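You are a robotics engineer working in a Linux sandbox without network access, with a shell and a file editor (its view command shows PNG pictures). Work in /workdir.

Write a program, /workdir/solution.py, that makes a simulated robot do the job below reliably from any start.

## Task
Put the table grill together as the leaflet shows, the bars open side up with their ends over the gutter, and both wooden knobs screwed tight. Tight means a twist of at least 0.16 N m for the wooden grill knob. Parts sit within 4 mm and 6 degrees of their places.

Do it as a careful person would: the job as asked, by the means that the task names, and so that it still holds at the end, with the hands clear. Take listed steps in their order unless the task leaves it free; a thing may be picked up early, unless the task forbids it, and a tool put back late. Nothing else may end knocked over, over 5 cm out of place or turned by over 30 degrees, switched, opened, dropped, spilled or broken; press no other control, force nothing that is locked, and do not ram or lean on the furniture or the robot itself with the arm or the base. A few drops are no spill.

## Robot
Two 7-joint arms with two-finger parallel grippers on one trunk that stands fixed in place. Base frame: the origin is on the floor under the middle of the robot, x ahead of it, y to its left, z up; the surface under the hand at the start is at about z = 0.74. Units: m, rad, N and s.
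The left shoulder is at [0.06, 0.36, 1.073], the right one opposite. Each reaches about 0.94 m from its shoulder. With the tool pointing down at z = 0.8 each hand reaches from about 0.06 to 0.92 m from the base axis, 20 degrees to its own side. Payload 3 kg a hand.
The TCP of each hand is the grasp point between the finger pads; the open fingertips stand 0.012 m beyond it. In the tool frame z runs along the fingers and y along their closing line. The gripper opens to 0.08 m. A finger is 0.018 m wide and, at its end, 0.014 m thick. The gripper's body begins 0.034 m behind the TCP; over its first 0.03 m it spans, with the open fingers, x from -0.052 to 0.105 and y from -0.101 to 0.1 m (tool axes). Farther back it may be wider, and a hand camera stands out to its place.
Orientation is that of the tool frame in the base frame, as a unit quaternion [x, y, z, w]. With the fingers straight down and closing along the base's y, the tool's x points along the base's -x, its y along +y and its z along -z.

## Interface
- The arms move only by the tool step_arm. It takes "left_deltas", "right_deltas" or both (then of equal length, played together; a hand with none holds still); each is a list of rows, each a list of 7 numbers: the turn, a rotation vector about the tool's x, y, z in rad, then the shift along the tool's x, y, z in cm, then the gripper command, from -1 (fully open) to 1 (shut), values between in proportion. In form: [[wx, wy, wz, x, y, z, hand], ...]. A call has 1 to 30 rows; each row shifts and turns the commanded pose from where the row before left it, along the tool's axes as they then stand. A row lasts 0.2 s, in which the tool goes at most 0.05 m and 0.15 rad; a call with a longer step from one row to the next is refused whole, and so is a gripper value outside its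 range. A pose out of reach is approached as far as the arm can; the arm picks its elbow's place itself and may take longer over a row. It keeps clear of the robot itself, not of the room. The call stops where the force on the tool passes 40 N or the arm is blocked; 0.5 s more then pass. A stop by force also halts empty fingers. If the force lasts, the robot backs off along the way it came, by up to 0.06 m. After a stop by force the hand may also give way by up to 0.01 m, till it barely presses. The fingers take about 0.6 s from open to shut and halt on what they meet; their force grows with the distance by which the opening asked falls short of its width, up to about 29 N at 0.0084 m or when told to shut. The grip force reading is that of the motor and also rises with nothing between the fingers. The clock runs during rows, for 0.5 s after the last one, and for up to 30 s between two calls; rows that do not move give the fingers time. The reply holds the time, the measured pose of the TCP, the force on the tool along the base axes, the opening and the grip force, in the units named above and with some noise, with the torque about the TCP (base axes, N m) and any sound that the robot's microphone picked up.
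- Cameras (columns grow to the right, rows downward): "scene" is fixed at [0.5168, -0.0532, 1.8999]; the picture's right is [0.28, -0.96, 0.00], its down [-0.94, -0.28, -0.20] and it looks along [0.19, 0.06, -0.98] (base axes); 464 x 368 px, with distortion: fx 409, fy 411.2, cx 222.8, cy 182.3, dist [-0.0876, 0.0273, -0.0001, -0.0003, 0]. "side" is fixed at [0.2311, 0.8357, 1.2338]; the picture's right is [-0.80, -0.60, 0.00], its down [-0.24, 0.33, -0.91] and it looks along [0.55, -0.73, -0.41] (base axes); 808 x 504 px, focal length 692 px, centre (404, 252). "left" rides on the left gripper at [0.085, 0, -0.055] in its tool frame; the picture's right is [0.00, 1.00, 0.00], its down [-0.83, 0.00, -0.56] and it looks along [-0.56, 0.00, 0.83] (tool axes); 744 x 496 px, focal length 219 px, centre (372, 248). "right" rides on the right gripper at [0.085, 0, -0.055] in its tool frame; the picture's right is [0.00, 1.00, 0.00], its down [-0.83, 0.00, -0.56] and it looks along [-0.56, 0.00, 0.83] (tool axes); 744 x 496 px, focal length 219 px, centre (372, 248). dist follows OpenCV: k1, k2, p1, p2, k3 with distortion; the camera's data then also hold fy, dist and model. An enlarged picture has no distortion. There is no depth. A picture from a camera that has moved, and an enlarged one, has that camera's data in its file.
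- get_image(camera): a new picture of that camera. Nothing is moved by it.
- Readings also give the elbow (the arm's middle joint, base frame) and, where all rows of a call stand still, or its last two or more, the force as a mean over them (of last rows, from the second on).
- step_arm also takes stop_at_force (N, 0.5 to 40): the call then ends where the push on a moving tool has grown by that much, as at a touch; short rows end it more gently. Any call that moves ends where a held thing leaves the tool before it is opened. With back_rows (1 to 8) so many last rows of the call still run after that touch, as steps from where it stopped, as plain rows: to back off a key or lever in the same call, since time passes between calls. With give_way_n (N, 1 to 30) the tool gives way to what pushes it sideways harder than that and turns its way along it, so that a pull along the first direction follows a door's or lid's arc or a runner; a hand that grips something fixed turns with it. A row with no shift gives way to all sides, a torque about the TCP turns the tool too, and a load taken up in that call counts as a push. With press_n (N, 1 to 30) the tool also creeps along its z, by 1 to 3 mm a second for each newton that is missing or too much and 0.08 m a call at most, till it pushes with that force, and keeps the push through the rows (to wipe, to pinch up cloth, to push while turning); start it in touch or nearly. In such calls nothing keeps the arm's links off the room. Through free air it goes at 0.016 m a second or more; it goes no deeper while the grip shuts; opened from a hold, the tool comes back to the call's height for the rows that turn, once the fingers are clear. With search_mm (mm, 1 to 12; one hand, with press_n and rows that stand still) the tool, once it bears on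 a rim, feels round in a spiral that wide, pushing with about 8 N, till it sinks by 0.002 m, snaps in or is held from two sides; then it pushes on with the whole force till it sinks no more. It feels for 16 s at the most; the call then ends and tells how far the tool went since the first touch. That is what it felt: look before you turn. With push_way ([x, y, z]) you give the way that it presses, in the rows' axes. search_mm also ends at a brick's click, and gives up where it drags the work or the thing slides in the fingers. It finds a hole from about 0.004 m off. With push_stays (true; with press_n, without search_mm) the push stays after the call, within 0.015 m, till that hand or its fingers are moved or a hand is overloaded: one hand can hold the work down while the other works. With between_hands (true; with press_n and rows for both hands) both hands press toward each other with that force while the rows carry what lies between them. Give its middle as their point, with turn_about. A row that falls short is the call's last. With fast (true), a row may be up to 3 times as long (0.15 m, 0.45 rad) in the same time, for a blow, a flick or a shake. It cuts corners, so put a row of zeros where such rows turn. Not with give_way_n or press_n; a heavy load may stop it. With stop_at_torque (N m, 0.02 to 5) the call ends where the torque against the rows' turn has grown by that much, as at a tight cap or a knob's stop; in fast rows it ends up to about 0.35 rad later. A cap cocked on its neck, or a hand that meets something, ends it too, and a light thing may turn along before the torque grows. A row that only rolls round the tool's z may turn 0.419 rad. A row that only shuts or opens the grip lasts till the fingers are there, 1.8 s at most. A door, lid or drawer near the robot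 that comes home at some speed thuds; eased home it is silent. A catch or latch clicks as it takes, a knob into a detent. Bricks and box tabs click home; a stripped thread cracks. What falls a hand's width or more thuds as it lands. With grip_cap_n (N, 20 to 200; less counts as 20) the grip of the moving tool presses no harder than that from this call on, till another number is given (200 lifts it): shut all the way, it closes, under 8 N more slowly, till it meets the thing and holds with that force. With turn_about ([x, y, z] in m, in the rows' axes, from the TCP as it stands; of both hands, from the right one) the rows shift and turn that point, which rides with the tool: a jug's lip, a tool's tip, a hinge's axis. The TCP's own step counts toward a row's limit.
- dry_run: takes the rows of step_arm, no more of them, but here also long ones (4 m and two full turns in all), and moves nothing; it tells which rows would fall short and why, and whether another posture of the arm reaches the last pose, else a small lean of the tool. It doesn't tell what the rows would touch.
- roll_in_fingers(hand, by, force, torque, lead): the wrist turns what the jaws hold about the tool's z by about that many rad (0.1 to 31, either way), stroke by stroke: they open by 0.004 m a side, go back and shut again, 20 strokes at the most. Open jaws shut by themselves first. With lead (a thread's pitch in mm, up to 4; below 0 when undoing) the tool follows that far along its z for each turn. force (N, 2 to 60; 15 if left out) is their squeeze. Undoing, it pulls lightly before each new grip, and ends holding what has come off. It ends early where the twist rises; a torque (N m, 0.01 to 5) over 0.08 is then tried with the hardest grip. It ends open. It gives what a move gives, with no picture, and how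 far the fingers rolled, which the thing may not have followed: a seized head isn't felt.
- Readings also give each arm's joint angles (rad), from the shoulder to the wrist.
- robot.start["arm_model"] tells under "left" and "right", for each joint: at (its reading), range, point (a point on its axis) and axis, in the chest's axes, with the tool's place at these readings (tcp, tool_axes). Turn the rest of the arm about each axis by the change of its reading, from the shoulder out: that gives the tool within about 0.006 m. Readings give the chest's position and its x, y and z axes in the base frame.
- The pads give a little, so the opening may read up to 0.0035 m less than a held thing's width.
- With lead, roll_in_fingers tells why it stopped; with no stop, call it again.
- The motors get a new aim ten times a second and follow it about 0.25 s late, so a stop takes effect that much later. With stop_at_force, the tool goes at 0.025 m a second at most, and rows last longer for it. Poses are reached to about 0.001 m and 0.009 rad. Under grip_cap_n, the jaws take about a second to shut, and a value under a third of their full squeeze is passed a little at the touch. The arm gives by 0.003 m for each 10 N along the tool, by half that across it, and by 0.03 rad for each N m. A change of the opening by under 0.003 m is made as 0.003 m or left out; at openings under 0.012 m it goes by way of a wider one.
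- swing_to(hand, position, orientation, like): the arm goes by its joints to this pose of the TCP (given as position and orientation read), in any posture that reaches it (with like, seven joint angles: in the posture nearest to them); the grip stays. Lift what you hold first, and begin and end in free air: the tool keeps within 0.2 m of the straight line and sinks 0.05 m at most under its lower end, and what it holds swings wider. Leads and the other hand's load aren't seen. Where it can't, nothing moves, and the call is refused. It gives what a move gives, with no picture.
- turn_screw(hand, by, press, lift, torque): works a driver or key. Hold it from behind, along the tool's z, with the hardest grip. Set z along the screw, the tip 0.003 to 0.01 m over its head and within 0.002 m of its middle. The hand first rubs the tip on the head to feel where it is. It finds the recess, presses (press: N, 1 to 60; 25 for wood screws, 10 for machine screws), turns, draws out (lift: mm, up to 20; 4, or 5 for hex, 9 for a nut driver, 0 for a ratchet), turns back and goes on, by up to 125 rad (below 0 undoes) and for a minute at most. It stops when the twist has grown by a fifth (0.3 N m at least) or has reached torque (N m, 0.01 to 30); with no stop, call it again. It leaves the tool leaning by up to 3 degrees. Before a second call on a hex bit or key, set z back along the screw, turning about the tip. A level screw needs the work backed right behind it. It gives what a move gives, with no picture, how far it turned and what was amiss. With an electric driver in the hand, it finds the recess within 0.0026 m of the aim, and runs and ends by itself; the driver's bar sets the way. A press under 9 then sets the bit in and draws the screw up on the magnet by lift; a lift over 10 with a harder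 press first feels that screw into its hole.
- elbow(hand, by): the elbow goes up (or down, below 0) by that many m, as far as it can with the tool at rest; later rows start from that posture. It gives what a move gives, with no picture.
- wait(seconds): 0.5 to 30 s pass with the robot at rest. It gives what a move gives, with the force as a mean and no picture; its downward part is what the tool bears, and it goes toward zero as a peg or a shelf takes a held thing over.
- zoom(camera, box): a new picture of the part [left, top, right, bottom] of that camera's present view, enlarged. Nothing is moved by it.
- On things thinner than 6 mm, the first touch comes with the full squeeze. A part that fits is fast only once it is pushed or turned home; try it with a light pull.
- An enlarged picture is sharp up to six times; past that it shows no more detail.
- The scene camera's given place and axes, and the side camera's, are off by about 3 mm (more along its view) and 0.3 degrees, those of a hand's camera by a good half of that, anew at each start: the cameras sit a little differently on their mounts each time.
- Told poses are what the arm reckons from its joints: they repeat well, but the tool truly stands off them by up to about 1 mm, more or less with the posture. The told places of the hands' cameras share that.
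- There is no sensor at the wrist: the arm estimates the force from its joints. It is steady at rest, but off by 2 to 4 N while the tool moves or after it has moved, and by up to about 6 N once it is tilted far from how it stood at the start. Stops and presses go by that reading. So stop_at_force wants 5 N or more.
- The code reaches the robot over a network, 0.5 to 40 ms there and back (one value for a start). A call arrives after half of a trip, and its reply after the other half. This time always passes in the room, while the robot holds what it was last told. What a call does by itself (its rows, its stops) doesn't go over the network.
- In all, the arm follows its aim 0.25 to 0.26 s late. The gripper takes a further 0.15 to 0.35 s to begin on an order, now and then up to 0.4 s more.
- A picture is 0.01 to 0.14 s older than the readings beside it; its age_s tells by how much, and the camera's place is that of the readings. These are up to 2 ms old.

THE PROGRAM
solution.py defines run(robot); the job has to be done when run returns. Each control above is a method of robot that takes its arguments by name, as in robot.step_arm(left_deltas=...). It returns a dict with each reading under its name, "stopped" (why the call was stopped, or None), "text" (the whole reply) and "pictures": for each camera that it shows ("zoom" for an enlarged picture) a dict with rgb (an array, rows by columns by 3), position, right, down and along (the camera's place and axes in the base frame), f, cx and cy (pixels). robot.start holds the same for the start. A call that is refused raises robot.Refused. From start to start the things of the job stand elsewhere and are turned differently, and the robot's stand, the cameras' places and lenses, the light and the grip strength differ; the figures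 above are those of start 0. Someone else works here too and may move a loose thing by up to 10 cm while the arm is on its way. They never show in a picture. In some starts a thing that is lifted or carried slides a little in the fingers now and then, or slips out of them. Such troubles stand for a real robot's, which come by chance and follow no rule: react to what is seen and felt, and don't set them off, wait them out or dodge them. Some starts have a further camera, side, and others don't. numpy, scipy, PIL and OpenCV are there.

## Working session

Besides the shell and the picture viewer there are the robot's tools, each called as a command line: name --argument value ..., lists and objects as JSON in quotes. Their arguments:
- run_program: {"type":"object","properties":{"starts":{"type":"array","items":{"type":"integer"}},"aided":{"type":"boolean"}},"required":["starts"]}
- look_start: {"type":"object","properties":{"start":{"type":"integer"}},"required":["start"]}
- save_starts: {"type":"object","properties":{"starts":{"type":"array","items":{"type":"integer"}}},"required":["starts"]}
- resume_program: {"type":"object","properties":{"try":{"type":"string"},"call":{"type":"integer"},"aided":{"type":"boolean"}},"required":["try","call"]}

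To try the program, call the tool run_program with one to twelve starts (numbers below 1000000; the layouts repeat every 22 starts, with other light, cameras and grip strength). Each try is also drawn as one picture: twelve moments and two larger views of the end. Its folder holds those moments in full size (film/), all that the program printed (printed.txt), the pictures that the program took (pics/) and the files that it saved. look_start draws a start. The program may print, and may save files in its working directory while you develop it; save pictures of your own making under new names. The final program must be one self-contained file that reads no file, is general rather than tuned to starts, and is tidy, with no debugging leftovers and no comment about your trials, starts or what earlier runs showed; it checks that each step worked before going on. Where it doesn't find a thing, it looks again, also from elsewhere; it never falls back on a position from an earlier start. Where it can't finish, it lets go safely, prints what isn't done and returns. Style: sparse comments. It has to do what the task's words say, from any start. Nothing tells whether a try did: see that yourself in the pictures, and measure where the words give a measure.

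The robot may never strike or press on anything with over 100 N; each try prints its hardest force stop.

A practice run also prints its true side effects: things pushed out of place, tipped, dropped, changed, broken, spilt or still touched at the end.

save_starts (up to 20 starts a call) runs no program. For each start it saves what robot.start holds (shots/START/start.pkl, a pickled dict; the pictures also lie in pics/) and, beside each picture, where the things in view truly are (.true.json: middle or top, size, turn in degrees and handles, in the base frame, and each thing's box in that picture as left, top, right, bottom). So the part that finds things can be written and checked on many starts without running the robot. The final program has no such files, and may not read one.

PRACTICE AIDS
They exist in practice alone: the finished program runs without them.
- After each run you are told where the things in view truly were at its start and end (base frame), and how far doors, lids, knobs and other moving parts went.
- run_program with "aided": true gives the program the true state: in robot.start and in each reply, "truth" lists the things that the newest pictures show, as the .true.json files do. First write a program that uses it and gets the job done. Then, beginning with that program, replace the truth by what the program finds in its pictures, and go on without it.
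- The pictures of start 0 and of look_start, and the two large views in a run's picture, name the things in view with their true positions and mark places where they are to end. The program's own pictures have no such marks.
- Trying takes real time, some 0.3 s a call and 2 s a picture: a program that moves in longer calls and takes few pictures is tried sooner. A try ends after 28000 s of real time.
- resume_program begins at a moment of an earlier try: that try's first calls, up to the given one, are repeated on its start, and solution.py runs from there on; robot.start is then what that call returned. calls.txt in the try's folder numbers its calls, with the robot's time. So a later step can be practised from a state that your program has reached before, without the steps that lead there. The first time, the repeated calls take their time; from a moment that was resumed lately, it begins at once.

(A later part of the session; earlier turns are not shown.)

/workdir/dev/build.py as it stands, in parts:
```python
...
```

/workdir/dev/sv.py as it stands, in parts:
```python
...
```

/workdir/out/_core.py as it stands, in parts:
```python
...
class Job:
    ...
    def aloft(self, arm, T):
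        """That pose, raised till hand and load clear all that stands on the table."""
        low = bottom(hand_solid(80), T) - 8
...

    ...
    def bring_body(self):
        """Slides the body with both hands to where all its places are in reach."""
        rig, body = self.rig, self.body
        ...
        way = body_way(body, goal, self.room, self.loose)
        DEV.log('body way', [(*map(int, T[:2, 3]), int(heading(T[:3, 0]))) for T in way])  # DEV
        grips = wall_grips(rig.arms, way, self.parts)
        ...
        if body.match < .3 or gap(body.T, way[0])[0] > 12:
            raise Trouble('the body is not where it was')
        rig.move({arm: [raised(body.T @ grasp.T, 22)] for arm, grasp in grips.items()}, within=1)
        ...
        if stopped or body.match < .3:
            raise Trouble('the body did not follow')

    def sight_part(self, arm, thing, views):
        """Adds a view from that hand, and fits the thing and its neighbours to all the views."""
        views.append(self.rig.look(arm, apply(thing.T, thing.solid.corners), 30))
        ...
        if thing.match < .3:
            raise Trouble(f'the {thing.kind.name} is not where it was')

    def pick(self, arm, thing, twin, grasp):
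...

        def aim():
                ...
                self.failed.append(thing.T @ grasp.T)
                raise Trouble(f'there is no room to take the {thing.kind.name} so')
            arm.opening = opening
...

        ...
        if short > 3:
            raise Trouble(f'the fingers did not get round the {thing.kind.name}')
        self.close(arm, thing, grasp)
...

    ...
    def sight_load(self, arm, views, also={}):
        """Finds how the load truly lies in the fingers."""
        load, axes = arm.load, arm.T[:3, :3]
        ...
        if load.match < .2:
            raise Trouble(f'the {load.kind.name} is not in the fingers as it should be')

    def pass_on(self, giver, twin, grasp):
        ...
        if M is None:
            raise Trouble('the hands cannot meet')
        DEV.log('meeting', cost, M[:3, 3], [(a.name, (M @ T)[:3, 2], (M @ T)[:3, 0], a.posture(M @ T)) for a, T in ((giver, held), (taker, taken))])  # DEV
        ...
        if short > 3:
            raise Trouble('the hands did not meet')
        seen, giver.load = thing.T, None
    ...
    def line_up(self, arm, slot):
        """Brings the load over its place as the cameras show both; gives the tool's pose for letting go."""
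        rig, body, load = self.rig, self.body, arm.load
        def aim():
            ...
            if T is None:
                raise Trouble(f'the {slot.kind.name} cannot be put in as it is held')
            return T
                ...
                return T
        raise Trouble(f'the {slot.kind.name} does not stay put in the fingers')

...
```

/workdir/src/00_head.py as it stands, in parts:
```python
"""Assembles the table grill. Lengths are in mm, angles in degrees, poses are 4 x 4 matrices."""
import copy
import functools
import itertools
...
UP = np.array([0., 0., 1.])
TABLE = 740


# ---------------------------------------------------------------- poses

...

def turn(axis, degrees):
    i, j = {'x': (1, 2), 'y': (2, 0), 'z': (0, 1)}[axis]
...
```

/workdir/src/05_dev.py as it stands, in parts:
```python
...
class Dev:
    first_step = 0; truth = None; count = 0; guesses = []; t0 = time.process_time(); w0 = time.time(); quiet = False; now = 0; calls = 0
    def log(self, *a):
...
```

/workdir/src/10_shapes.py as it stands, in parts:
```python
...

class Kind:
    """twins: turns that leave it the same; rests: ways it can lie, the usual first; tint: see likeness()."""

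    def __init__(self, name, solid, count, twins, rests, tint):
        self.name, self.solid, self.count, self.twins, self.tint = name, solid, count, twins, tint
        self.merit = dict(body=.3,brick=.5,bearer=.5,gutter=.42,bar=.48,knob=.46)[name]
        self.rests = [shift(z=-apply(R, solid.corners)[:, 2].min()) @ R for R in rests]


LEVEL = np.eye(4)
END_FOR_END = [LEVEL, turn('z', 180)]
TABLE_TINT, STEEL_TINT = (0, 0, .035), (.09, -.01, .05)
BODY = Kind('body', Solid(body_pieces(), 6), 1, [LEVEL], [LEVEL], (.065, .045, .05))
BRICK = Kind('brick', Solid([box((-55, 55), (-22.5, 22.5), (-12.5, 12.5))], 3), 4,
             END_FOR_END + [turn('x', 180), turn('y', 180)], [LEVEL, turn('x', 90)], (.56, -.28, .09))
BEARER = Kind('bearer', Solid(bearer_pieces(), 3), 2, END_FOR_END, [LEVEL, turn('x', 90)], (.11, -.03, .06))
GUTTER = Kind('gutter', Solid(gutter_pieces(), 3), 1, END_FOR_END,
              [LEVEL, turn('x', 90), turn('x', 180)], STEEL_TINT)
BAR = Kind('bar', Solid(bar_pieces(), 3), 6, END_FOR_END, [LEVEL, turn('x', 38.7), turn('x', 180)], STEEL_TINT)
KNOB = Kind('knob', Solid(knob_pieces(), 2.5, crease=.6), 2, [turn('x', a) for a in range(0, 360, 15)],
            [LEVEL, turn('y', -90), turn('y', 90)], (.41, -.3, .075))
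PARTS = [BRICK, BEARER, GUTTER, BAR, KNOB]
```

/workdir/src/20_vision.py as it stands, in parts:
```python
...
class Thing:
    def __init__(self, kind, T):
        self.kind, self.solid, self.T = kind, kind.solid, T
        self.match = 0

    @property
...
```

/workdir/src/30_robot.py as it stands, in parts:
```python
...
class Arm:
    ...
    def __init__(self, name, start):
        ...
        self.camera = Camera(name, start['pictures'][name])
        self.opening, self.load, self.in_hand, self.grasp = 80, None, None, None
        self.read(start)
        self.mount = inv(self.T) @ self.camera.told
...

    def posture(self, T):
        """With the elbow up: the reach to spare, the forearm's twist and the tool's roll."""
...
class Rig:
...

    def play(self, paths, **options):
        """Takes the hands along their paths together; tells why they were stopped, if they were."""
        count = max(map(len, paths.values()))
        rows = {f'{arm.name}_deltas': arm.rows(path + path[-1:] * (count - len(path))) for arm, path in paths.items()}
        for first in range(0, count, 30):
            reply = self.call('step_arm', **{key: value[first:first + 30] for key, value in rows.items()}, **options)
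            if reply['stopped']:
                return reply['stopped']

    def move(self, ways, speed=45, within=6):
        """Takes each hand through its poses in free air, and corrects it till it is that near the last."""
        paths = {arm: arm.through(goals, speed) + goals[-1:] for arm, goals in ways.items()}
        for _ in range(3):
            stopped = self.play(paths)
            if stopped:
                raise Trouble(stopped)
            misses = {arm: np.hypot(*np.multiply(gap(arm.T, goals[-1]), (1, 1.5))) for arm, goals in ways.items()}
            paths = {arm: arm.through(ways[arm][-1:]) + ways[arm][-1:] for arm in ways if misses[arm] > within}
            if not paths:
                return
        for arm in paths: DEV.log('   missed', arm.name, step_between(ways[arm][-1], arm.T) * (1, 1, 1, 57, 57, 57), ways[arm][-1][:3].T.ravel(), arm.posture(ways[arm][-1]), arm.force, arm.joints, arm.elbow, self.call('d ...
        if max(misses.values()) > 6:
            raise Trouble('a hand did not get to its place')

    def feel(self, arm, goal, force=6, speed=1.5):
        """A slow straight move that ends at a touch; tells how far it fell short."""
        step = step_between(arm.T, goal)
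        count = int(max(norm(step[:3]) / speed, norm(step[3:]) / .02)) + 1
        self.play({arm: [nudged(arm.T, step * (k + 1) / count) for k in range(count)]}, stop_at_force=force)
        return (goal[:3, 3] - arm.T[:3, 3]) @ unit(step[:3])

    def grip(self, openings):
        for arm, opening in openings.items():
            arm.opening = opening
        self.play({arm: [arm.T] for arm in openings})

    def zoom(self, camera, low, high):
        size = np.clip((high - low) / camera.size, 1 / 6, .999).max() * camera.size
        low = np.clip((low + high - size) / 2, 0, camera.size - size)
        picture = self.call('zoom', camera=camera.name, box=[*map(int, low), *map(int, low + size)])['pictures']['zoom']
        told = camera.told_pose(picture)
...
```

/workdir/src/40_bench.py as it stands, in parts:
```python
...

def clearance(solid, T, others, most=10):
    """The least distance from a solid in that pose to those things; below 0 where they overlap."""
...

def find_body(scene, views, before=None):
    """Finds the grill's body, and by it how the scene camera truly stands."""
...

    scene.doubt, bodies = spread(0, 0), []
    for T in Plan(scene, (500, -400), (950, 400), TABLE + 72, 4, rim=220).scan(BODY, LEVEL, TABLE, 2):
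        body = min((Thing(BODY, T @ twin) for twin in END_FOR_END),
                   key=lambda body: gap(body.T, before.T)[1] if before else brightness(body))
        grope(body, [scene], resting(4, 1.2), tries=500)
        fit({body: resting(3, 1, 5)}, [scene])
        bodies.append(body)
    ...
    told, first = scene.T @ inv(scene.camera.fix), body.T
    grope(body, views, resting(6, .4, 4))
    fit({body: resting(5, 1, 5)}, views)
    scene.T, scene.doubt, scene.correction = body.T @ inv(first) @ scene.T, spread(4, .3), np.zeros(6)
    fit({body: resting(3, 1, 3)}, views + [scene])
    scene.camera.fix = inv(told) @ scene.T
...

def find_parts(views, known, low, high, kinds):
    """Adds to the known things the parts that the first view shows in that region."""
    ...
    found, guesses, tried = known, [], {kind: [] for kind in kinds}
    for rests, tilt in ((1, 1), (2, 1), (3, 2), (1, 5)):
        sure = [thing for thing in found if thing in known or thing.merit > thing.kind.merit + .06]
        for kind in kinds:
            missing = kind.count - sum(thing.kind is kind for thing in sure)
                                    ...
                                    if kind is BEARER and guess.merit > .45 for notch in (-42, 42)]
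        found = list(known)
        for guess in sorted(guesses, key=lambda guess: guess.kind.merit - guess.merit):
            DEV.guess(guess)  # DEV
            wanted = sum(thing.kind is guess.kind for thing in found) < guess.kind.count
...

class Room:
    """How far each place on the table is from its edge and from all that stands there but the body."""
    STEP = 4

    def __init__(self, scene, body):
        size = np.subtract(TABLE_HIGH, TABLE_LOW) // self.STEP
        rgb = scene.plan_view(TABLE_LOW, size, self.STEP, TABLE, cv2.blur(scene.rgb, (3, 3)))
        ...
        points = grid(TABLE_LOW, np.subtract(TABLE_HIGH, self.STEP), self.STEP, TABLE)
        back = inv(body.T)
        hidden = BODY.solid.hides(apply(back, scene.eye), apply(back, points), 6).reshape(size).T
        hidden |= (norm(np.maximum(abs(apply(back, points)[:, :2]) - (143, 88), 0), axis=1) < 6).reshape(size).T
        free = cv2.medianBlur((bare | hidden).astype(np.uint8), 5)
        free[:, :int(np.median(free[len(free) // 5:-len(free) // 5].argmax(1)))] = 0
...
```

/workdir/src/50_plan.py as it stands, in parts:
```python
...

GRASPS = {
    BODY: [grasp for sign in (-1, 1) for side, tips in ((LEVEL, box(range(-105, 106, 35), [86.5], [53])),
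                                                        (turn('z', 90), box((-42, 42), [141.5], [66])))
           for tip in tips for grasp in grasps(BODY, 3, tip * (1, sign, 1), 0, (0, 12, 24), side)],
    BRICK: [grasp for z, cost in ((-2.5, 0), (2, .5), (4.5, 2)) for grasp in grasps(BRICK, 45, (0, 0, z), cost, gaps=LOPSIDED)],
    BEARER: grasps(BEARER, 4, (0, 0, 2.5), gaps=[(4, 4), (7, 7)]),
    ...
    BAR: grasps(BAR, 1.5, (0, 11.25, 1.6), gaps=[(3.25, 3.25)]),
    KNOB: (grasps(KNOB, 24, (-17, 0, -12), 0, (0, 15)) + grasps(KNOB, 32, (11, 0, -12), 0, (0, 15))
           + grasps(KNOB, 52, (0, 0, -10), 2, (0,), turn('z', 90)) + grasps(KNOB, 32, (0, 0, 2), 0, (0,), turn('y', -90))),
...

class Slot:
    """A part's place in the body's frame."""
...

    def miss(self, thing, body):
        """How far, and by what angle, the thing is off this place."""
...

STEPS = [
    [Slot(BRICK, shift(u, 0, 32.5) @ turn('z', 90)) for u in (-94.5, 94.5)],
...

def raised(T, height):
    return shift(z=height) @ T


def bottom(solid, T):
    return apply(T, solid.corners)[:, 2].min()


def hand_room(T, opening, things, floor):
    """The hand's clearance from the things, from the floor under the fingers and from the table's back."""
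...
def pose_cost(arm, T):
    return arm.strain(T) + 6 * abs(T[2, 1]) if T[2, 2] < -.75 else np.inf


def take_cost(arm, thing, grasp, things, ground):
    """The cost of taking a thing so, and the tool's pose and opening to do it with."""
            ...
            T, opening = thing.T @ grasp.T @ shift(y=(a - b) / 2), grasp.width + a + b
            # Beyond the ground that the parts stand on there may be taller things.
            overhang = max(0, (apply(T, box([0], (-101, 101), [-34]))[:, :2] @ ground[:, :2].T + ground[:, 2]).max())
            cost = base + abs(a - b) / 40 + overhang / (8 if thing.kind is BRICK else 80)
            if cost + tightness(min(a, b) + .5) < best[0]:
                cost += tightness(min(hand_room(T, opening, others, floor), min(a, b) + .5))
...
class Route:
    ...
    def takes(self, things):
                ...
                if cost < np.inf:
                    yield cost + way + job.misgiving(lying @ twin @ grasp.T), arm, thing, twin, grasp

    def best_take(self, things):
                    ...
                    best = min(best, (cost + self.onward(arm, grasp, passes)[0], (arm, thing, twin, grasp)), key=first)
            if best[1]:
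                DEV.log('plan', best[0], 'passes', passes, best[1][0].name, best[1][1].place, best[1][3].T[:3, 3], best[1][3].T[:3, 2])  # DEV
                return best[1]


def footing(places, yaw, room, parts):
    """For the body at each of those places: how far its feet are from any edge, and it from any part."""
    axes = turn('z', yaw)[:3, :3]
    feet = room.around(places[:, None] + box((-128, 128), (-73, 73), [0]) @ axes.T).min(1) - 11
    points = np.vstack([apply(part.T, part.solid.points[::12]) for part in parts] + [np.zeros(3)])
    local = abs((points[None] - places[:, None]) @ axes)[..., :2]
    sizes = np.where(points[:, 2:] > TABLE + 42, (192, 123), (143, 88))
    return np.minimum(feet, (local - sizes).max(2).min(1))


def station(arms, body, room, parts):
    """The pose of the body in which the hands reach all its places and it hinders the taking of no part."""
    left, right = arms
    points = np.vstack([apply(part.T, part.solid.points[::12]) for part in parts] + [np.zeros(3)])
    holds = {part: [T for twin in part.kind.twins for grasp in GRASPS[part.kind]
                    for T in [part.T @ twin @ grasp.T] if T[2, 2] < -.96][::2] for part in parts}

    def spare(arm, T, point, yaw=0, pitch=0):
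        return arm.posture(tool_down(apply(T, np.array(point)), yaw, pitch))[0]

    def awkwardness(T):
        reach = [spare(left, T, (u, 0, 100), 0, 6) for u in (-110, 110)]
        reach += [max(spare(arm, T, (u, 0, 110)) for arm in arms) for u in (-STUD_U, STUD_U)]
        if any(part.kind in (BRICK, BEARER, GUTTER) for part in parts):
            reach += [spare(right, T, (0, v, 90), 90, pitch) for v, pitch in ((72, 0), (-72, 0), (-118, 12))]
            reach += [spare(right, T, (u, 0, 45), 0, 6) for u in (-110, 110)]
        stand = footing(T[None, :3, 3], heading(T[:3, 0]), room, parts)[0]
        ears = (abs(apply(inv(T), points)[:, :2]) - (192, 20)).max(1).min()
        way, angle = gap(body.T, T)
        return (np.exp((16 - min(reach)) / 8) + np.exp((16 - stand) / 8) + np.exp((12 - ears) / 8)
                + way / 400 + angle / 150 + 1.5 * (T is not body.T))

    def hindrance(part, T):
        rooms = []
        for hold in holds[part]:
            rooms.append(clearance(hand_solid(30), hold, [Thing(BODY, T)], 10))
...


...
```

View /workdir/runs/015_start18/film.png

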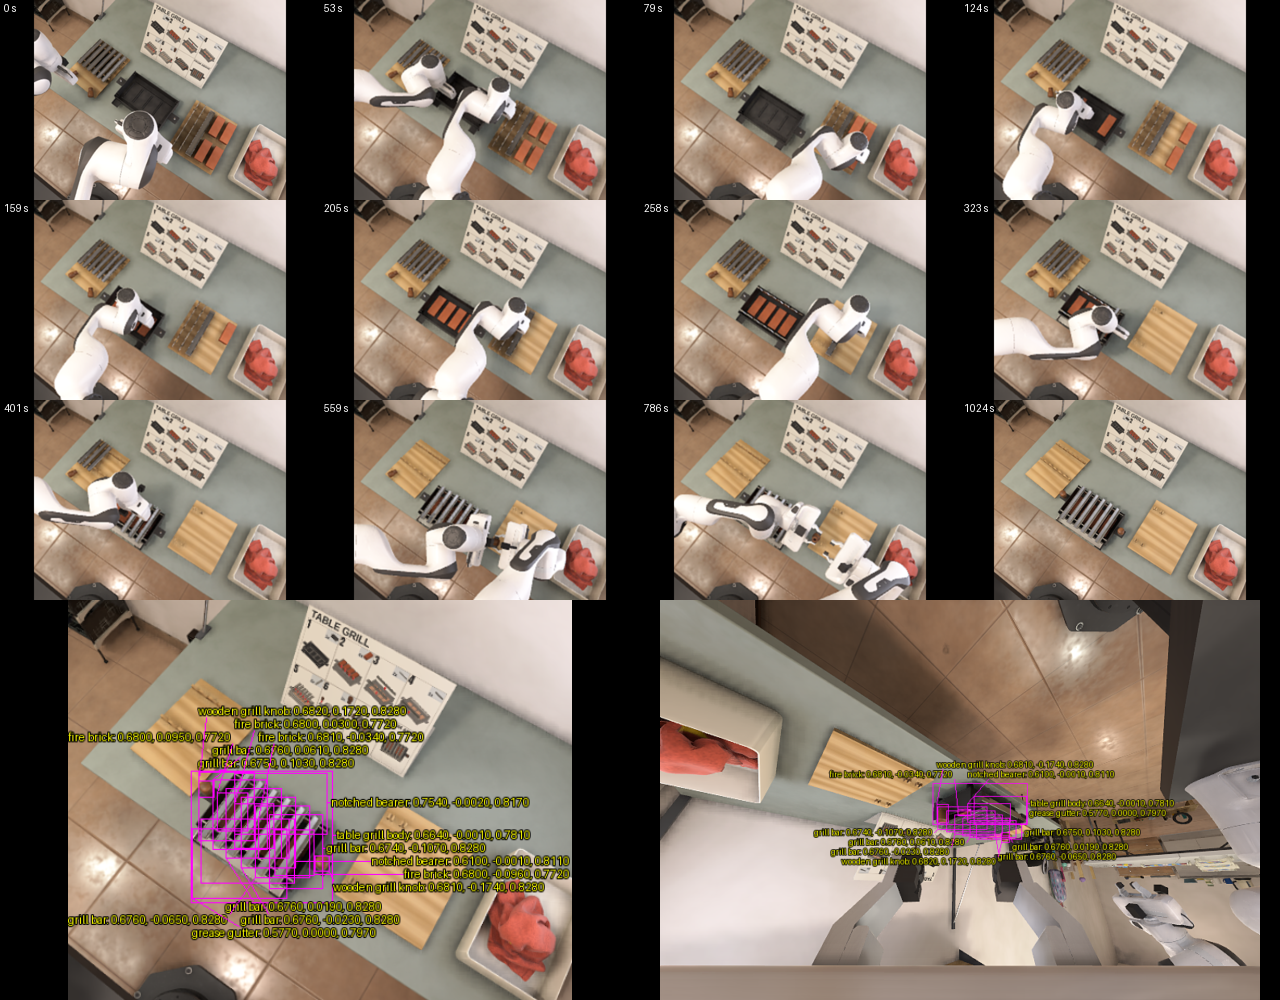

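```bash
cd /workdir/runs && grep -B1 "TROUBLE a hand" 015_start13/log.txt | cut -c1-800 | head -5; echo; grep -B3 "TROUBLE" 015_start0/log.txt | cut -c1-700 | tail -n +5 | head -14;  grep meeting 015_start*/log.txt | cut -c1-250
```

```text
[211 307s]    missed left [ 86.  165.5  -3.   -0.1   1.7   0.3] [  -1.     0.    -0.3    0.     1.    -0.     0.3   -0.    -1.   672.3 -148.2  877.4] (49.36 13.04 49.13) [-1.2 -0.3 -0.4] [ 164.   -90.2  -90.8   72.9 -100.9   82.1   58. ] [ 386.  368. 1071.] left hand would fall short: row 1 (row 1: joint 1 at its end (1 is at the shoulder); short by 0.185 m and 0.017 rad; another posture of the arm reaches the last pose)
[211 307s] !!!!!!!! TROUBLE a hand did not get to its place
--
[235 363s]    missed left [ 11.  126.9  50.9  -0.1   9.2   0.3] [  -1.     0.    -0.3    0.     1.     0.     0.3   -0.    -1.   672.  -147.6  877.4] (50.08 13.21 49.25) [-1.4 -1.3 -0.6] [163.8 -82.3 -90.6  80.3 -87.3  88.3  64.3] [ 383.9  367.9 1115. ] left hand would fall short: row 1 (row 1: joint 1 at its end (1 is at the shoulder); short by 0.137 m and 0.157 rad; another posture of the arm reaches the last pose)
[235 363s] !!!!!!!! TROUBLE a hand did not get to its place

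--
[414 821s]   shut 22.40 28.80 [ 0.  -3.8 -0.3]
[417 830s] meeting 2.57 [660.  250.  909.7] ((right [ 0.3  0.2 -0.9] [-0.2 -0.9 -0.3] (40.67 -5.20 25.03)) (left [-0.2 -0.9 -0.3] [-0.3 -0.2  0.9] (122.64 -61.47 25.74)))
[424 843s]    missed right [   7.  -274.7   33.   -21.3   59.4  -86.1] [ -0.2  -0.9  -0.3  -0.9   0.3  -0.2   0.3   0.2  -0.9 655.7 234.  905.6] (40.67 -5.20 25.03) [-0.4 -0.7 -1. ] [ 11.   65.6  28.2  38.4  -2.7 110.   46. ] [ 365.  -261.1 1138.2] every row is in reach
[424 843s] !!!!!!!! TROUBLE a hand did not get to its place
--
[442 859s] == fill knob [-173.    0.   88.]
[442 859s] meeting 2.56 [660.  250.  909.7] ((right [ 0.3  0.2 -0.9] [-0.2 -0.9 -0.3] (40.67 -5.20 25.03)) (left [-0.2 -0.9 -0.3] [-0.3 -0.2  0.9] (122.63 -61.47 25.74)))
[446 868s]    missed right [  23.2 -191.    44.5   -5.7   12.8  -35.9] [ -0.2  -0.9  -0.3  -0.9   0.3  -0.2   0.3   0.2  -0.9 655.7 234.  905.6] (40.67 -5.20 25.03) [ -3.6 -11.1  -2.5] [ 18.8  38.4  19.8  84.8 -23.1  52.8   9.1] [ 294.  -250.9 1271.9] right hand would fall short: row 1 (row 1: the arm would meet the other arm; short by 0.198 m and 0.681 rad; no clear posture reaches the last pose from here; it does with the tool turned by [-0.052, -0.244, -0.07] rad about the base axes)
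[446 868s] !!!!!!!! TROUBLE a hand did not get to its place
--
[465 886s] == fill knob [-173.    0.   88.]
[465 886s] meeting 2.59 [660.  250.  911.4] ((right [ 0.3  0.2 -0.9] [-0.2 -0.9 -0.3] (40.70 -5.18 25.05)) (left [-0.2 -0.9 -0.3] [-0.3 -0.2  0.9] (122.82 -61.47 25.85)))
[466 894s]    ! step_arm stopped in row 13 (right hand): the force on the tool passed its limit at 40 N (the readings are from after the stop) (hand on the other arm) | 
015_start0/log.txt:[365 553s] meeting 2.40 [ 660.  -250.   897.3] ((left [ 0.3 -0.2 -0.9] [-0.2  0.9 -0.3] (38.69 5.16 -24.82)) (right [-0.2  0.9 -0.3] [-0.3  0.2  0.9] (121.14 61.23 -25.26)))
015_start0/log.txt:[403 794s] meeting 5.47 [ 660.  -250.   975.5] ((left [-0. -1. -0.] [-1.  0.  0.] (49.98 -113.14 -41.83)) (right [-0.  1. -0.] [0. 0. 1.] (166.82 82.26 -39.94)))
015_start0/log.txt:[417 830s] meeting 2.57 [660.  250.  909.7] ((right [ 0.3  0.2 -0.9] [-0.2 -0.9 -0.3] (40.67 -5.20 25.03)) (left [-0.2 -0.9 -0.3] [-0.3 -0.2  0.9] (122.64 -61.47 25.74)))
015_start0/log.txt:[442 859s] meeting 2.56 [660.  250.  909.7] ((right [ 0.3  0.2 -0.9] [-0.2 -0.9 -0.3] (40.67 -5.20 25.03)) (left [-0.2 -0.9 -0.3] [-0.3 -0.2  0.9] (122.63 -61.47 25.74)))
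015_start0/log.txt:[465 886s] meeting 2.59 [660.  250.  911.4] ((right [ 0.3  0.2 -0.9] [-0.2 -0.9 -0.3] (40.70 -5.18 25.05)) (left [-0.2 -0.9 -0.3] [-0.3 -0.2  0.9] (122.82 -61.47 25.85)))
015_start0/log.txt:[484 910s] meeting 2.61 [660. 250. 913.] ((right [ 0.3  0.2 -0.9] [-0.2 -0.9 -0.3] (40.72 -5.17 25.07)) (left [-0.2 -0.9 -0.3] [-0.3 -0.2  0.9] (122.99 -61.47 25.95)))
015_start0/log.txt:[503 934s] meeting 2.52 [660. 250. 906.] ((right [ 0.3  0.2 -0.9] [-0.2 -0.9 -0.3] (40.59 -5.23 24.99)) (left [-0.2 -0.9 -0.3] [-0.3 -0.2  0.9] (122.22 -61.48 25.49)))
015_start18/log.txt:[347 533s] meeting 2.41 [ 660.  -250.   898.2] ((left [ 0.3 -0.2 -0.9] [-0.2  0.9 -0.3] (38.67 5.21 -24.83)) (right [-0.2  0.9 -0.3] [-0.3  0.2  0.9] (121.15 61.33 -25.22)))
015_start18/log.txt:[382 767s] meeting 6.39 [ 660.  -250.   990.7] ((left [-0. -1.  0.] [ 0.5 -0.  -0.9] (45.93 -112.56 -160.53)) (right [-0.  1.  0.] [-0.5 -0.   0.9] (175.72 82.26 -10.39)))
015_start18/log.txt:[395 803s] meeting 2.56 [660. 250. 909.] ((right [ 0.3  0.2 -0.9] [-0.2 -0.9 -0.3] (39.12 -5.00 24.92)) (left [-0.2 -0.9 -0.3] [-0.3 -0.2  0.9] (122.63 -61.10 26.13)))
015_start21/log.txt:[340 533s] meeting 3.41 [ 660.  -250.   897.8] ((left [ 0.3 -0.2 -0.9] [-0.2  0.9 -0.3] (39.18 5.25 -24.88)) (right [-0.2  0.9 -0.3] [-0.3  0.2  0.9] (121.20 61.39 -25.09)))
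015_start21/log.txt:[378 775s] meeting 5.45 [660.  250.  969.4] ((left [ 0. -1.  0.] [0.5 0.  0.9] (164.03 -82.27 68.04)) (right [0. 1. 0.] [-0.9  0.   0.5] (59.63 114.80 13.79)))
015_start21/log.txt:[392 812s] meeting 2.57 [660.  250.  909.7] ((right [ 0.3  0.2 -0.9] [-0.2 -0.9 -0.3] (39.97 -5.14 25.02)) (left [-0.2 -0.9 -0.3] [-0.3 -0.2  0.9] (122.66 -61.39 25.87)))
```

```bash
cd /workdir/dev && cat > t.py <<'E'
from core import *
st=pickle.load(open('../shots/0/start.pkl','rb'))
for name in ('left','right'):
    m=st['arm_model'][name]; arm=Arm(name,st)
    print(name, np.degrees(m['range']).round().tolist())
    def fk(q):
        T=np.eye(4)
        for a,p,ax,qq in zip(m['at'],m['point'],m['axis'],np.radians(q)):
            p=1000*np.array(p); T=T@shift(*p)@pose(axes=Rotation.from_rotvec(np.array(ax)*(qq-a)).as_matrix())@shift(*-p)
        return shift(z=1073.1)@T@pose(1000*np.array(m['tcp']),np.array(m['tool_axes']).T)
    for q in ([20,40,0,90,0,50,30],[20,40,0,90,30,50,0],[20,40,0,90,70,80,0],[0,-30,0,140,0,60,0],[0,0,0,130,0,50,0]):
        T=fk(q); print(q,T[:3,3],heading(T[:3,3]-arm.shoulder).round(),np.round(arm.posture(T)))
E
python3 t.py; grep -h "rolled" ../runs/015_start18/log.txt | cut -c1-330 | head -8
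```

```text
left [[-164.0, 164.0], [-99.0, 99.0], [-164.0, 164.0], [6.0, 174.0], [-164.0, 164.0], [-33.0, 179.0], [-209.0, 119.0]]
[20, 40, 0, 90, 0, 50, 30] [719.21 120.02 871.44] -20.0 [106.   0.  30.]
[20, 40, 0, 90, 30, 50, 0] [710.    69.05 881.91] -24.0 [106. -30.  -0.]
[20, 40, 0, 90, 70, 80, 0] [625.14 -34.41 950.25] -35.0 [106. -70.  -0.]
[0, -30, 0, 140, 0, 60, 0] [ 485.12  359.96 1145.56] -0.0 [320.   0.   0.]
[0, 0, 0, 130, 0, 50, 0] [577.7  359.95 998.4 ] -0.0 [270.   0.   0.]
right [[-164.0, 164.0], [-99.0, 99.0], [-164.0, 164.0], [6.0, 174.0], [-164.0, 164.0], [-33.0, 179.0], [-209.0, 119.0]]
[20, 40, 0, 90, 0, 50, 30] [ 719.15 -120.05  871.55] 20.0 [106.   0. -30.]
[20, 40, 0, 90, 30, 50, 0] [709.98 -69.13 882.02] 24.0 [106.  30.   0.]
[20, 40, 0, 90, 70, 80, 0] [625.18  34.28 950.31] 35.0 [106.  70.   0.]
[0, -30, 0, 140, 0, 60, 0] [ 485.1  -359.96 1145.64] 0.0 [320.   0.  -0.]
[0, 0, 0, 130, 0, 50, 0] [ 577.68 -359.96  998.49] 0.0 [270.   0.   0.]
[369 645s]    ! roll_in_fingers  | fingers rolled: 17.977 / strokes: 7
[369 645s]   rolled [ 0.7  0.5 11.2] [1.4 2.2 0.2] 47.40 -117.91 {'stopped': None, 'time_s': 645.0, 'fingers rolled': 17.977, 'strokes': 7, 'pictures': {}}
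[370 708s]    ! roll_in_fingers  | fingers rolled: 15.708 / strokes: 6
[370 708s]   rolled [ 0.2 -0.2  9.1] [0.4 2.6 0.7] 47.40 -119.12 {'stopped': None, 'time_s': 708.0, 'fingers rolled': 15.708, 'strokes': 6, 'pictures': {}}
[371 745s]    ! roll_in_fingers the twist at the wrist rose to the torque asked for | fingers rolled: 5.445 / strokes: 4
[371 745s]   rolled [ 0.1 -0.1  7.8] [0.5 1.3 0.8] 47.40 -62.91 {'stopped': 'the twist at the wrist rose to the torque asked for', 'time_s': 744.6, 'fingers rolled': 5.445, 'strokes': 4, 'pictures': {}}
[417 921s]    ! roll_in_fingers  | fingers rolled: 18.85 / strokes: 7
[417 921s]   rolled [ 2.2 -0.4  3.6] [0.5 1.1 0.2] 48.50 -204.60 {'stopped': None, 'time_s': 920.6, 'fingers rolled': 18.85, 'strokes': 7, 'pictures': {}}
```

```bash
cd /workdir/runs; grep -v missed 015_start18/log.txt | grep -B9 "rolled \[ 0.7" | cut -c1-200; cat > ../dev/stat.py <<'E'
import sys,re,glob,numpy as np,collections
D=collections.defaultdict(list)
for f in sum([glob.glob(f'/workdir/runs/{a}*/log.txt') for a in sys.argv[1:]],[]):
    kind=None
    for l in open(f):
        m=re.search(r'== fill (\w+)',l)
        if m: kind=m[1]
        m=re.search(r'\]\s+(seen|held|left|survey)?\s*(\w+) \[.*? m ([\d.]+) (?:err\[(.*?)\])?',l)
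        if m:
            D[(m[1] or '',m[2],'m')].append(float(m[3]))
            if m[4]: D[(m[1] or '',m[2],'err')].append(np.linalg.norm(np.array(m[4].split(),float)))
        m=re.search(r'miss \(([\d.]+) ([\d.]+)\)',l)
        if m: D[('miss',kind,'mm')].append(float(m[1])); D[('miss',kind,'deg')].append(float(m[2]))
        m=re.search(r'slid \[(.*?)\]',l)
        if m and 'held' in l: v=np.array(m[1].split(),float); D[('slid',kind,'mm')].append(np.linalg.norm(v[:3])); D[('slid',kind,'deg')].append(np.linalg.norm(v[3:]))
        m=re.search(r'shut ([\d.]+)',l)
        if m: D[('shut',kind,'')].append(float(m[1]))
for k in sorted(D,key=str): print(' '.join(map(str,k)).ljust(22),len(D[k]),np.percentile(D[k],[0,5,50,95,100]).round(2))
E
python3 ../dev/stat.py 015 2>&1 | tail -60
```

```text
[347 533s] meeting 2.41 [ 660.  -250.   898.2] ((left [ 0.3 -0.2 -0.9] [-0.2  0.9 -0.3] (38.67 5.21 -24.83)) (right [-0.2  0.9 -0.3] [-0.3  0.2  0.9] (121.15 61.33 -25.22)))
[352 550s]   held knob [ 662.1 -250.   899.5] yaw -76.2 pitch 19.5 roll 14.5 m 0.58 err[0.1 0.  0.5] 39 slid [-0.7 -0.3 -1.  -0.1 -0.9  0.1]
[355 555s]   in 0.08 [0.4 0.1 0.2] [3.9 0.4 1.4] [1.2 2.  0.4]
[356 556s]   shut 30.60 25.20 [2.3 0.5 1.1]
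[364 573s]    body [682.   -0.8 740.5] yaw -89.8 pitch -0.1 roll 0.2 m 0.45 err[0.5 0.2 0.5] 0
[364 573s]   held knob [ 684.  -173.   862.9] yaw -140.6 pitch 89.5 roll 155.5 m 0.57 err[-0.  -0.   0.9] 1 slid [-0.9  0.  -0.7 -0.3 -0.3 -0. ]
[368 581s]    ! step_arm stopped in row 19 (right hand): the force on the tool changed by as much as was asked | 
[368 581s]   lowered 14.06 [ 0.4  0.1 14.1] [0.7 1.2 1.7]
[369 645s]    ! roll_in_fingers  | fingers rolled: 17.977 / strokes: 7
[369 645s]   rolled [ 0.7  0.5 11.2] [1.4 2.2 0.2] 47.40 -117.91 {'stopped': None, 'time_s': 645.0, 'fingers rolled': 17.977, 'strokes': 7, 'pictures': {}}
 body err              63 [0.24 0.44 1.14 1.92 2.1 ]
 body m                63 [0.32 0.33 0.41 0.47 0.48]
 brick err             1 [4.69 4.69 4.69 4.69 4.69]
 brick m               1 [0.52 0.52 0.52 0.52 0.52]
held bar err           18 [0.3  0.75 1.09 1.94 1.95]
held bar m             18 [0.43 0.43 0.5  0.55 0.56]
held bearer err        8 [0.3  0.42 1.37 1.95 2.01]
held bearer m          8 [0.51 0.52 0.58 0.63 0.64]
held brick err         18 [0.5  0.72 1.57 1.95 2.06]
held brick m           18 [0.43 0.45 0.48 0.53 0.54]
held gutter err        6 [1.46 1.5  1.94 2.25 2.33]
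held gutter m          6 [0.45 0.45 0.46 0.48 0.48]
held knob err          13 [0.51 0.62 1.12 1.79 1.91]
held knob m            13 [0.53 0.53 0.57 0.66 0.67]
left bar err           18 [0.55 0.65 1.26 1.98 2.22]
left bar m             18 [0.35 0.39 0.47 0.54 0.57]
left bearer err        8 [0.6  0.61 1.16 1.77 1.81]
left bearer m          8 [0.64 0.65 0.67 0.72 0.73]
left brick err         16 [0.24 0.56 1.32 1.94 1.96]
left brick m           16 [0.65 0.66 0.68 0.71 0.71]
left gutter err        4 [0.89 1.06 2.03 2.21 2.24]
left gutter m          4 [0.4  0.41 0.46 0.49 0.49]
miss bar deg           18 [0.36 0.54 1.25 2.85 2.87]
miss bar mm            18 [0.7  0.84 1.46 1.62 1.93]
miss bearer deg        8 [0.04 0.05 0.62 1.36 1.48]
miss bearer mm         8 [0.23 0.29 0.52 1.04 1.09]
miss brick deg         16 [0.42 0.5  0.83 1.15 1.3 ]
miss brick mm          16 [0.65 0.9  1.41 1.78 1.87]
miss gutter deg        4 [0.39 0.41 0.57 1.98 2.22]
miss gutter mm         4 [0.88 0.93 1.27 1.52 1.55]
seen bar err           38 [0.2  0.42 0.84 1.74 1.99]
seen bar m             38 [0.43 0.44 0.52 0.59 0.59]
seen bearer err        16 [0.86 1.1  1.82 2.21 2.27]
seen bearer m          16 [0.63 0.63 0.65 0.69 0.69]
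seen brick err         32 [0.77 0.92 1.58 2.05 2.09]
seen brick m           32 [0.55 0.56 0.6  0.63 0.65]
seen gutter err        10 [1.77 1.95 2.57 3.59 3.66]
seen gutter m          10 [0.34 0.36 0.43 0.51 0.53]
seen knob err          12 [0.36 0.39 0.59 1.27 1.49]
seen knob m            12 [0.53 0.53 0.56 0.61 0.62]
shut bar               19 [2.2  2.2  2.6  2.72 2.9 ]
shut bearer            8 [3.8  3.8  3.85 4.   4.  ]
shut brick             16 [44.6 44.6 44.9 45.  45. ]
shut gutter            5 [2.4  2.44 2.7  2.86 2.9 ]
shut knob              14 [22.4  22.92 30.7  51.87 52.  ]
slid bar deg           18 [0.64 0.65 1.04 2.36 2.57]
slid bar mm            18 [0.55 0.68 0.88 1.88 2.85]
slid bearer deg        8 [0.14 0.19 0.76 1.4  1.5 ]
slid bearer mm         8 [0.46 0.5  0.66 3.4  4.63]
slid brick deg         18 [0.14 0.14 1.   1.53 1.54]
slid brick mm          18 [0.22 0.37 1.09 3.75 4.01]
slid gutter deg        6 [0.1  0.1  0.61 0.92 0.94]
slid gutter mm         6 [0.14 0.18 3.17 4.55 4.65]
slid knob deg          13 [0.14 0.2  0.46 0.73 0.91]
slid knob mm           13 [0.32 0.37 0.95 1.99 2.32]
survey body err        14 [ 0.42  0.45  1.08 48.16 96.94]
survey body m          14 [0.1  0.1  0.31 0.48 0.5 ]
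```

```bash
cd /workdir && cat > src/60_job.py <<'E'


# ---------------------------------------------------------------- the job

class Job:
    def __init__(self, robot):
        self.rig = Rig(robot)
        self.body = self.room = self.ground = None
        self.parts, self.failed = [], []
        self.filled, self.tight = {}, set()

    @property
    def things(self):
        held = [arm.load for arm in self.rig.arms]
        return [thing for thing in [self.body] + self.parts if thing and thing not in held]

    @property
    def loose(self):
        return [part for part in self.things[1:] if part not in self.filled.values()]

    @property
    def ceiling(self):
        return max([TABLE + 88] + [apply(thing.T, thing.solid.corners)[:, 2].max() for thing in self.things])

    @property
    def carrier(self):
        return next((arm for arm in self.rig.arms if arm.load), None)

    # Moving about

    def aloft(self, arm, T):
        """That pose, raised till hand and load clear all that stands on the table."""
        low = bottom(hand_solid(80), T) - 8
        if arm.load:
            low = min(low, bottom(arm.load.solid, T @ arm.in_hand))
        return raised(T, max(0, self.ceiling + 12 - low))

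    def travel(self, arm, goal):
        """Goes over everything to the goal: straight where the arm can follow, else by its joints and higher."""
        way = [self.aloft(arm, arm.T), self.aloft(arm, goal), goal]
        if not arm.parked and self.rig.reaches(arm, way):
            return self.rig.move({arm: way}, 35 if arm.load else 45)
        self.rise(arm)
        self.rig.swing(arm, arm.overhead(goal))
        self.rig.move({arm: way[1:]})

    def rise(self, arm):
        if arm.T[2, 3] < SWING_HEIGHT - 20:
            self.rig.play({arm: arm.through([self.aloft(arm, arm.T), arm.overhead(arm.T)])})
        arm.parked = False

    def park(self, arm):
        """Takes the hand to where its camera overlooks the grill; with a load, aside but still over the table."""
        if arm.load:
            self.travel(arm, self.aloft(arm, pose((700, 400 * arm.side, TABLE), arm.T[:3, :3])))
        elif not arm.parked:
            goal = tool_down((360, 420 * arm.side, TABLE + 280), -45 * arm.side, 30)
            self.rise(arm)
            self.rig.swing(arm, goal)
            self.rig.move({arm: [goal]})
            arm.parked = True

    def withdraw(self):
        """Takes the hands back and up from whatever they were at."""
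        rig = self.rig
        rig.play({arm: [arm.T] for arm in rig.arms})
        for arm in rig.arms:
            if arm.load and not arm.holds(arm.grasp):
                arm.load = None
            if not arm.load and arm.opening == 0:
                rig.grip({arm: min(80, 2 * round(arm.width / 2) + 8)})
            if not arm.load and not arm.parked:
                rig.play({arm: arm.through([arm.T @ shift(z=-45)], 15)})
        rig.play({arm: arm.through([self.aloft(arm, arm.T)], 15) for arm in rig.arms})

    # Looking

    def survey(self):
        """Finds the body and, with both hands free, all the parts that are not in their places yet."""
        rig = self.rig
        for arm in sorted(rig.arms, key=lambda arm: -arm.side * arm.T[1, 3]):
            self.park(arm)
        if not self.body:
            for arm in rig.arms:
                rig.calibrate(arm)
        free = [arm for arm in rig.arms if not arm.load]
        scene = rig.mosaic(TABLE_LOW, TABLE_HIGH)
        afar = [rig.look(arm, grid((540, -280), (940, 240), 100, TABLE + 40)) for arm in free]
        views = []
        aside = 12 * (self.body is not None) * RANDOM.uniform(-2, 2)
        for x, y, z, pitch, near in ((750, 330, 280, -12, 80), (700, 165, 260, -8, -120)):
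            for arm in free:
                self.travel(arm, tool_down((x - abs(aside), y * arm.side + aside, TABLE + z), 0, pitch))
                views.append(rig.look(arm, grid((540, near), (960, 600), 20, TABLE) * (1, arm.side, 1)))
        if self.body:
            self.fit_body([scene] + afar + views)
        if not self.body or self.body.match < BODY.merit:
            body = find_body(scene, afar + views, self.body, list(self.filled.values()))
            if body.match < BODY.merit - .05:
                raise Trouble('the body is not in sight')
            self.body = self.body or body
            self.shift_body(body.T)
        DEV.log('survey', DEV.say(self.body))  # DEV
        if self.carrier:
            return
        for view in [scene] + views[-2:]:
            balance_white(view, self.things)
        known = [self.body, *self.filled.values()]
        self.parts = find_parts([scene] + views, known, self.loose)[1:]
        self.room = Room(scene, self.things)
        if self.ground is None:
            self.ground = ConvexHull(np.vstack([apply(t.T, t.solid.corners)[:, :2] for t in self.things])).equations
        DEV.log('  parts', [sum(p.kind is k for p in self.parts) for k in PARTS], *['\n      ' + DEV.say(p) for p in self.parts if p not in known and DEV.off(p)])  # DEV
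        DEV.show('survey', [scene] + views, self.things)  # DEV

    def shift_body(self, T):
        for thing in self.filled.values():
            thing.T = T @ inv(self.body.T) @ thing.T
        self.body.T = T

    def fit_body(self, views):
        body = Thing(BODY, self.body.T)
        settle(body, views, self.parts, resting(1.5, .4, .5, .1), (1.5, 4), BODY.merit)
        self.body.match = body.match
        if body.match > BODY.merit - .05:
            self.shift_body(body.T)

    def sight_body(self, lookers, points=OUTLINE):
        """Fits the body anew to views of those points of it, and gives the views."""
        views = [self.rig.look(looker, apply(self.body.T, points), 15) for looker in lookers]
        self.fit_body(views)
        DEV.log('  ', DEV.say(self.body))  # DEV
        if self.body.match < BODY.merit - .05:
            DEV.show('nobody', views, [self.body], self.parts)  # DEV
            raise Trouble('the body is not where it was')
        return views

    def sight_part(self, arm, thing, views):
        """Adds a view from that hand, and fits the thing and its neighbours to all the views."""
        views.append(self.rig.look(arm, apply(thing.T, thing.solid.corners), 30))
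        settle(thing, views, self.things, resting(1.5, 5 if thing.kind is KNOB else 1, 1.5, 1.5), (1.4, 3), .45)
        near = [part for part in self.loose if clearance(thing.solid, thing.T, [part], 40) < 40]
        fit({part: resting(1.5, 3 if part.kind is KNOB else 1, 1.5, 1.5) for part in [thing] + near}, views, self.things)
        fit({thing: spread(0, 0)}, views[-1:], self.things, blurs=[.7])
        DEV.log('  seen', DEV.say(thing))  # DEV
        if thing.match < thing.kind.merit - .2:
            DEV.show('gone', views, [thing], self.things)  # DEV
            raise Trouble(f'the {thing.kind.name} is not where it was')

    def sight_load(self, arm, views):
        """Finds how the load truly lies in the fingers."""
        load, axes = arm.load, arm.T[:3, :3]
        load.T = arm.T @ arm.in_hand
        settle(load, views, self.things, spread((2, .5, 1.5), (1.5, 2, .5), axes), (1.5, 3, 6), load.kind.merit - .08)
        DEV.log('  held', DEV.say(load), 'slid', step_between(arm.in_hand, inv(arm.T) @ load.T) * (1, 1, 1, 57, 57, 57))  # DEV
        DEV.show('held', views, [load, self.body], self.things)  # DEV
        if load.match < load.kind.merit - .2 or not arm.holds(arm.grasp):
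            raise Trouble(f'the {load.kind.name} is not in the fingers as it should be')
        arm.in_hand = inv(arm.T) @ load.T

    # Handling

    def bring_body(self):
        """Slides the body with both hands to where all its places are in reach."""
        rig, body = self.rig, self.body
        goal = station(rig.arms, body, self.room, self.loose)
        if goal is body.T:
            return
        way = body_way(body, goal, self.room, self.loose)
        grips = wall_grips(rig.arms, way, self.parts)
        DEV.log('body way', [(*map(int, T[:2, 3]), int(heading(T[:3, 0]))) for T in way], [g.T[:3, 3] for g in grips.values()])  # DEV
        if not grips:
            return
        for arm, grasp in grips.items():
            arm.opening = grasp.wide
            self.travel(arm, raised(body.T @ grasp.T, 60))
        self.sight_body([*rig.arms, None])
        rig.move({arm: [raised(body.T @ grasp.T, 22)] for arm, grasp in grips.items()}, within=1.2)
        for arm, grasp in grips.items():
            if rig.feel(arm, body.T @ grasp.T, 7, 3) > 4:
                raise Trouble('a finger met the body')
        rig.grip({arm: 0 for arm in rig.arms})
        if not all(arm.holds(grasp) for arm, grasp in grips.items()):
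            raise Trouble('the body is not in the fingers')
        poses = sampled([body.T] + way[1:], 12, 4)
        held = {arm: inv(body.T) @ arm.T for arm in rig.arms}
        stopped = rig.play({arm: [T @ held[arm] for T in poses] for arm in rig.arms})
        DEV.log('slid', stopped, [(arm.width, arm.squeeze, arm.force, gap(arm.T, goal @ held[arm])) for arm in rig.arms])  # DEV
        self.shift_body(min(poses, key=lambda T: sum(gap(arm.T, T @ held[arm])[0] for arm in rig.arms)))
        rig.grip({arm: grasp.wide for arm, grasp in grips.items()})
        rig.move({arm: [raised(arm.T, 60)] for arm in rig.arms})
        self.sight_body([*rig.arms, None])
        if stopped:
            raise Trouble('the body did not follow')

    def reach_round(self, arm, thing, grasp):
        """Brings the open fingers down round the thing, as the hand's camera shows it."""
        rig, views = self.rig, []

        def aim():
            _, T, opening = take_cost(arm, thing, grasp, self.things, self.ground)
            if T is None:
                self.failed.append((thing.place, thing.T @ grasp.T))
                raise Trouble(f'there is no room to take the {thing.kind.name} so')
            arm.opening = opening
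            return T

        self.park(rig.other(arm))
        self.travel(arm, raised(aim(), 110))
        self.sight_part(arm, thing, views)
        rig.move({arm: [raised(aim(), 42)]})
        self.sight_part(arm, thing, views)
        DEV.show('pick', views, [thing], self.things)  # DEV
        T = aim()
        rig.move({arm: [raised(T, 32 if thing.kind is KNOB else 22)]}, within=1)
        short = rig.feel(arm, T, 7, 2.5)
        DEV.log('  down', short, step_between(T, arm.T)[:3], arm.force, arm.width)  # DEV
        if short < 3:
            rig.grip({arm: 0})
            DEV.log('  shut', arm.width, arm.squeeze, arm.force)  # DEV
        if short >= 3 or not arm.holds(grasp):
            self.failed.append((thing.place, thing.T @ grasp.T))
            raise Trouble(f'the fingers did not get round the {thing.kind.name}')

    def pick(self, arm, thing, twin, grasp):
        thing.T = thing.T @ twin
        self.reach_round(arm, thing, grasp)
        thing.origin = thing.T
        arm.take(thing, grasp)
        self.rig.move({arm: [raised(arm.T, 30)]}, 15)

    def release(self, arm):
        arm.load = None
        self.rig.grip({arm: arm.grasp.release})
        self.rig.move({arm: [raised(arm.T, 60)]}, 20)

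    def shove(self, arm, start, move):
        """Slides a part along the table under the shut fingertips."""
        rig, arm.opening = self.rig, 2
        self.park(rig.other(arm))
        self.travel(arm, raised(start, 25))
        if 3 < rig.feel(arm, raised(start, -9), 6, 1.5) < 15:
            pressed = raised(arm.T, -3)
            rig.play({arm: arm.through([pressed, shift(*move) @ pressed], 5)})
            DEV.log('  shoved', move, arm.force)  # DEV
        rig.move({arm: [raised(arm.T, 40)]}, 15)

    def put_down(self, arm):
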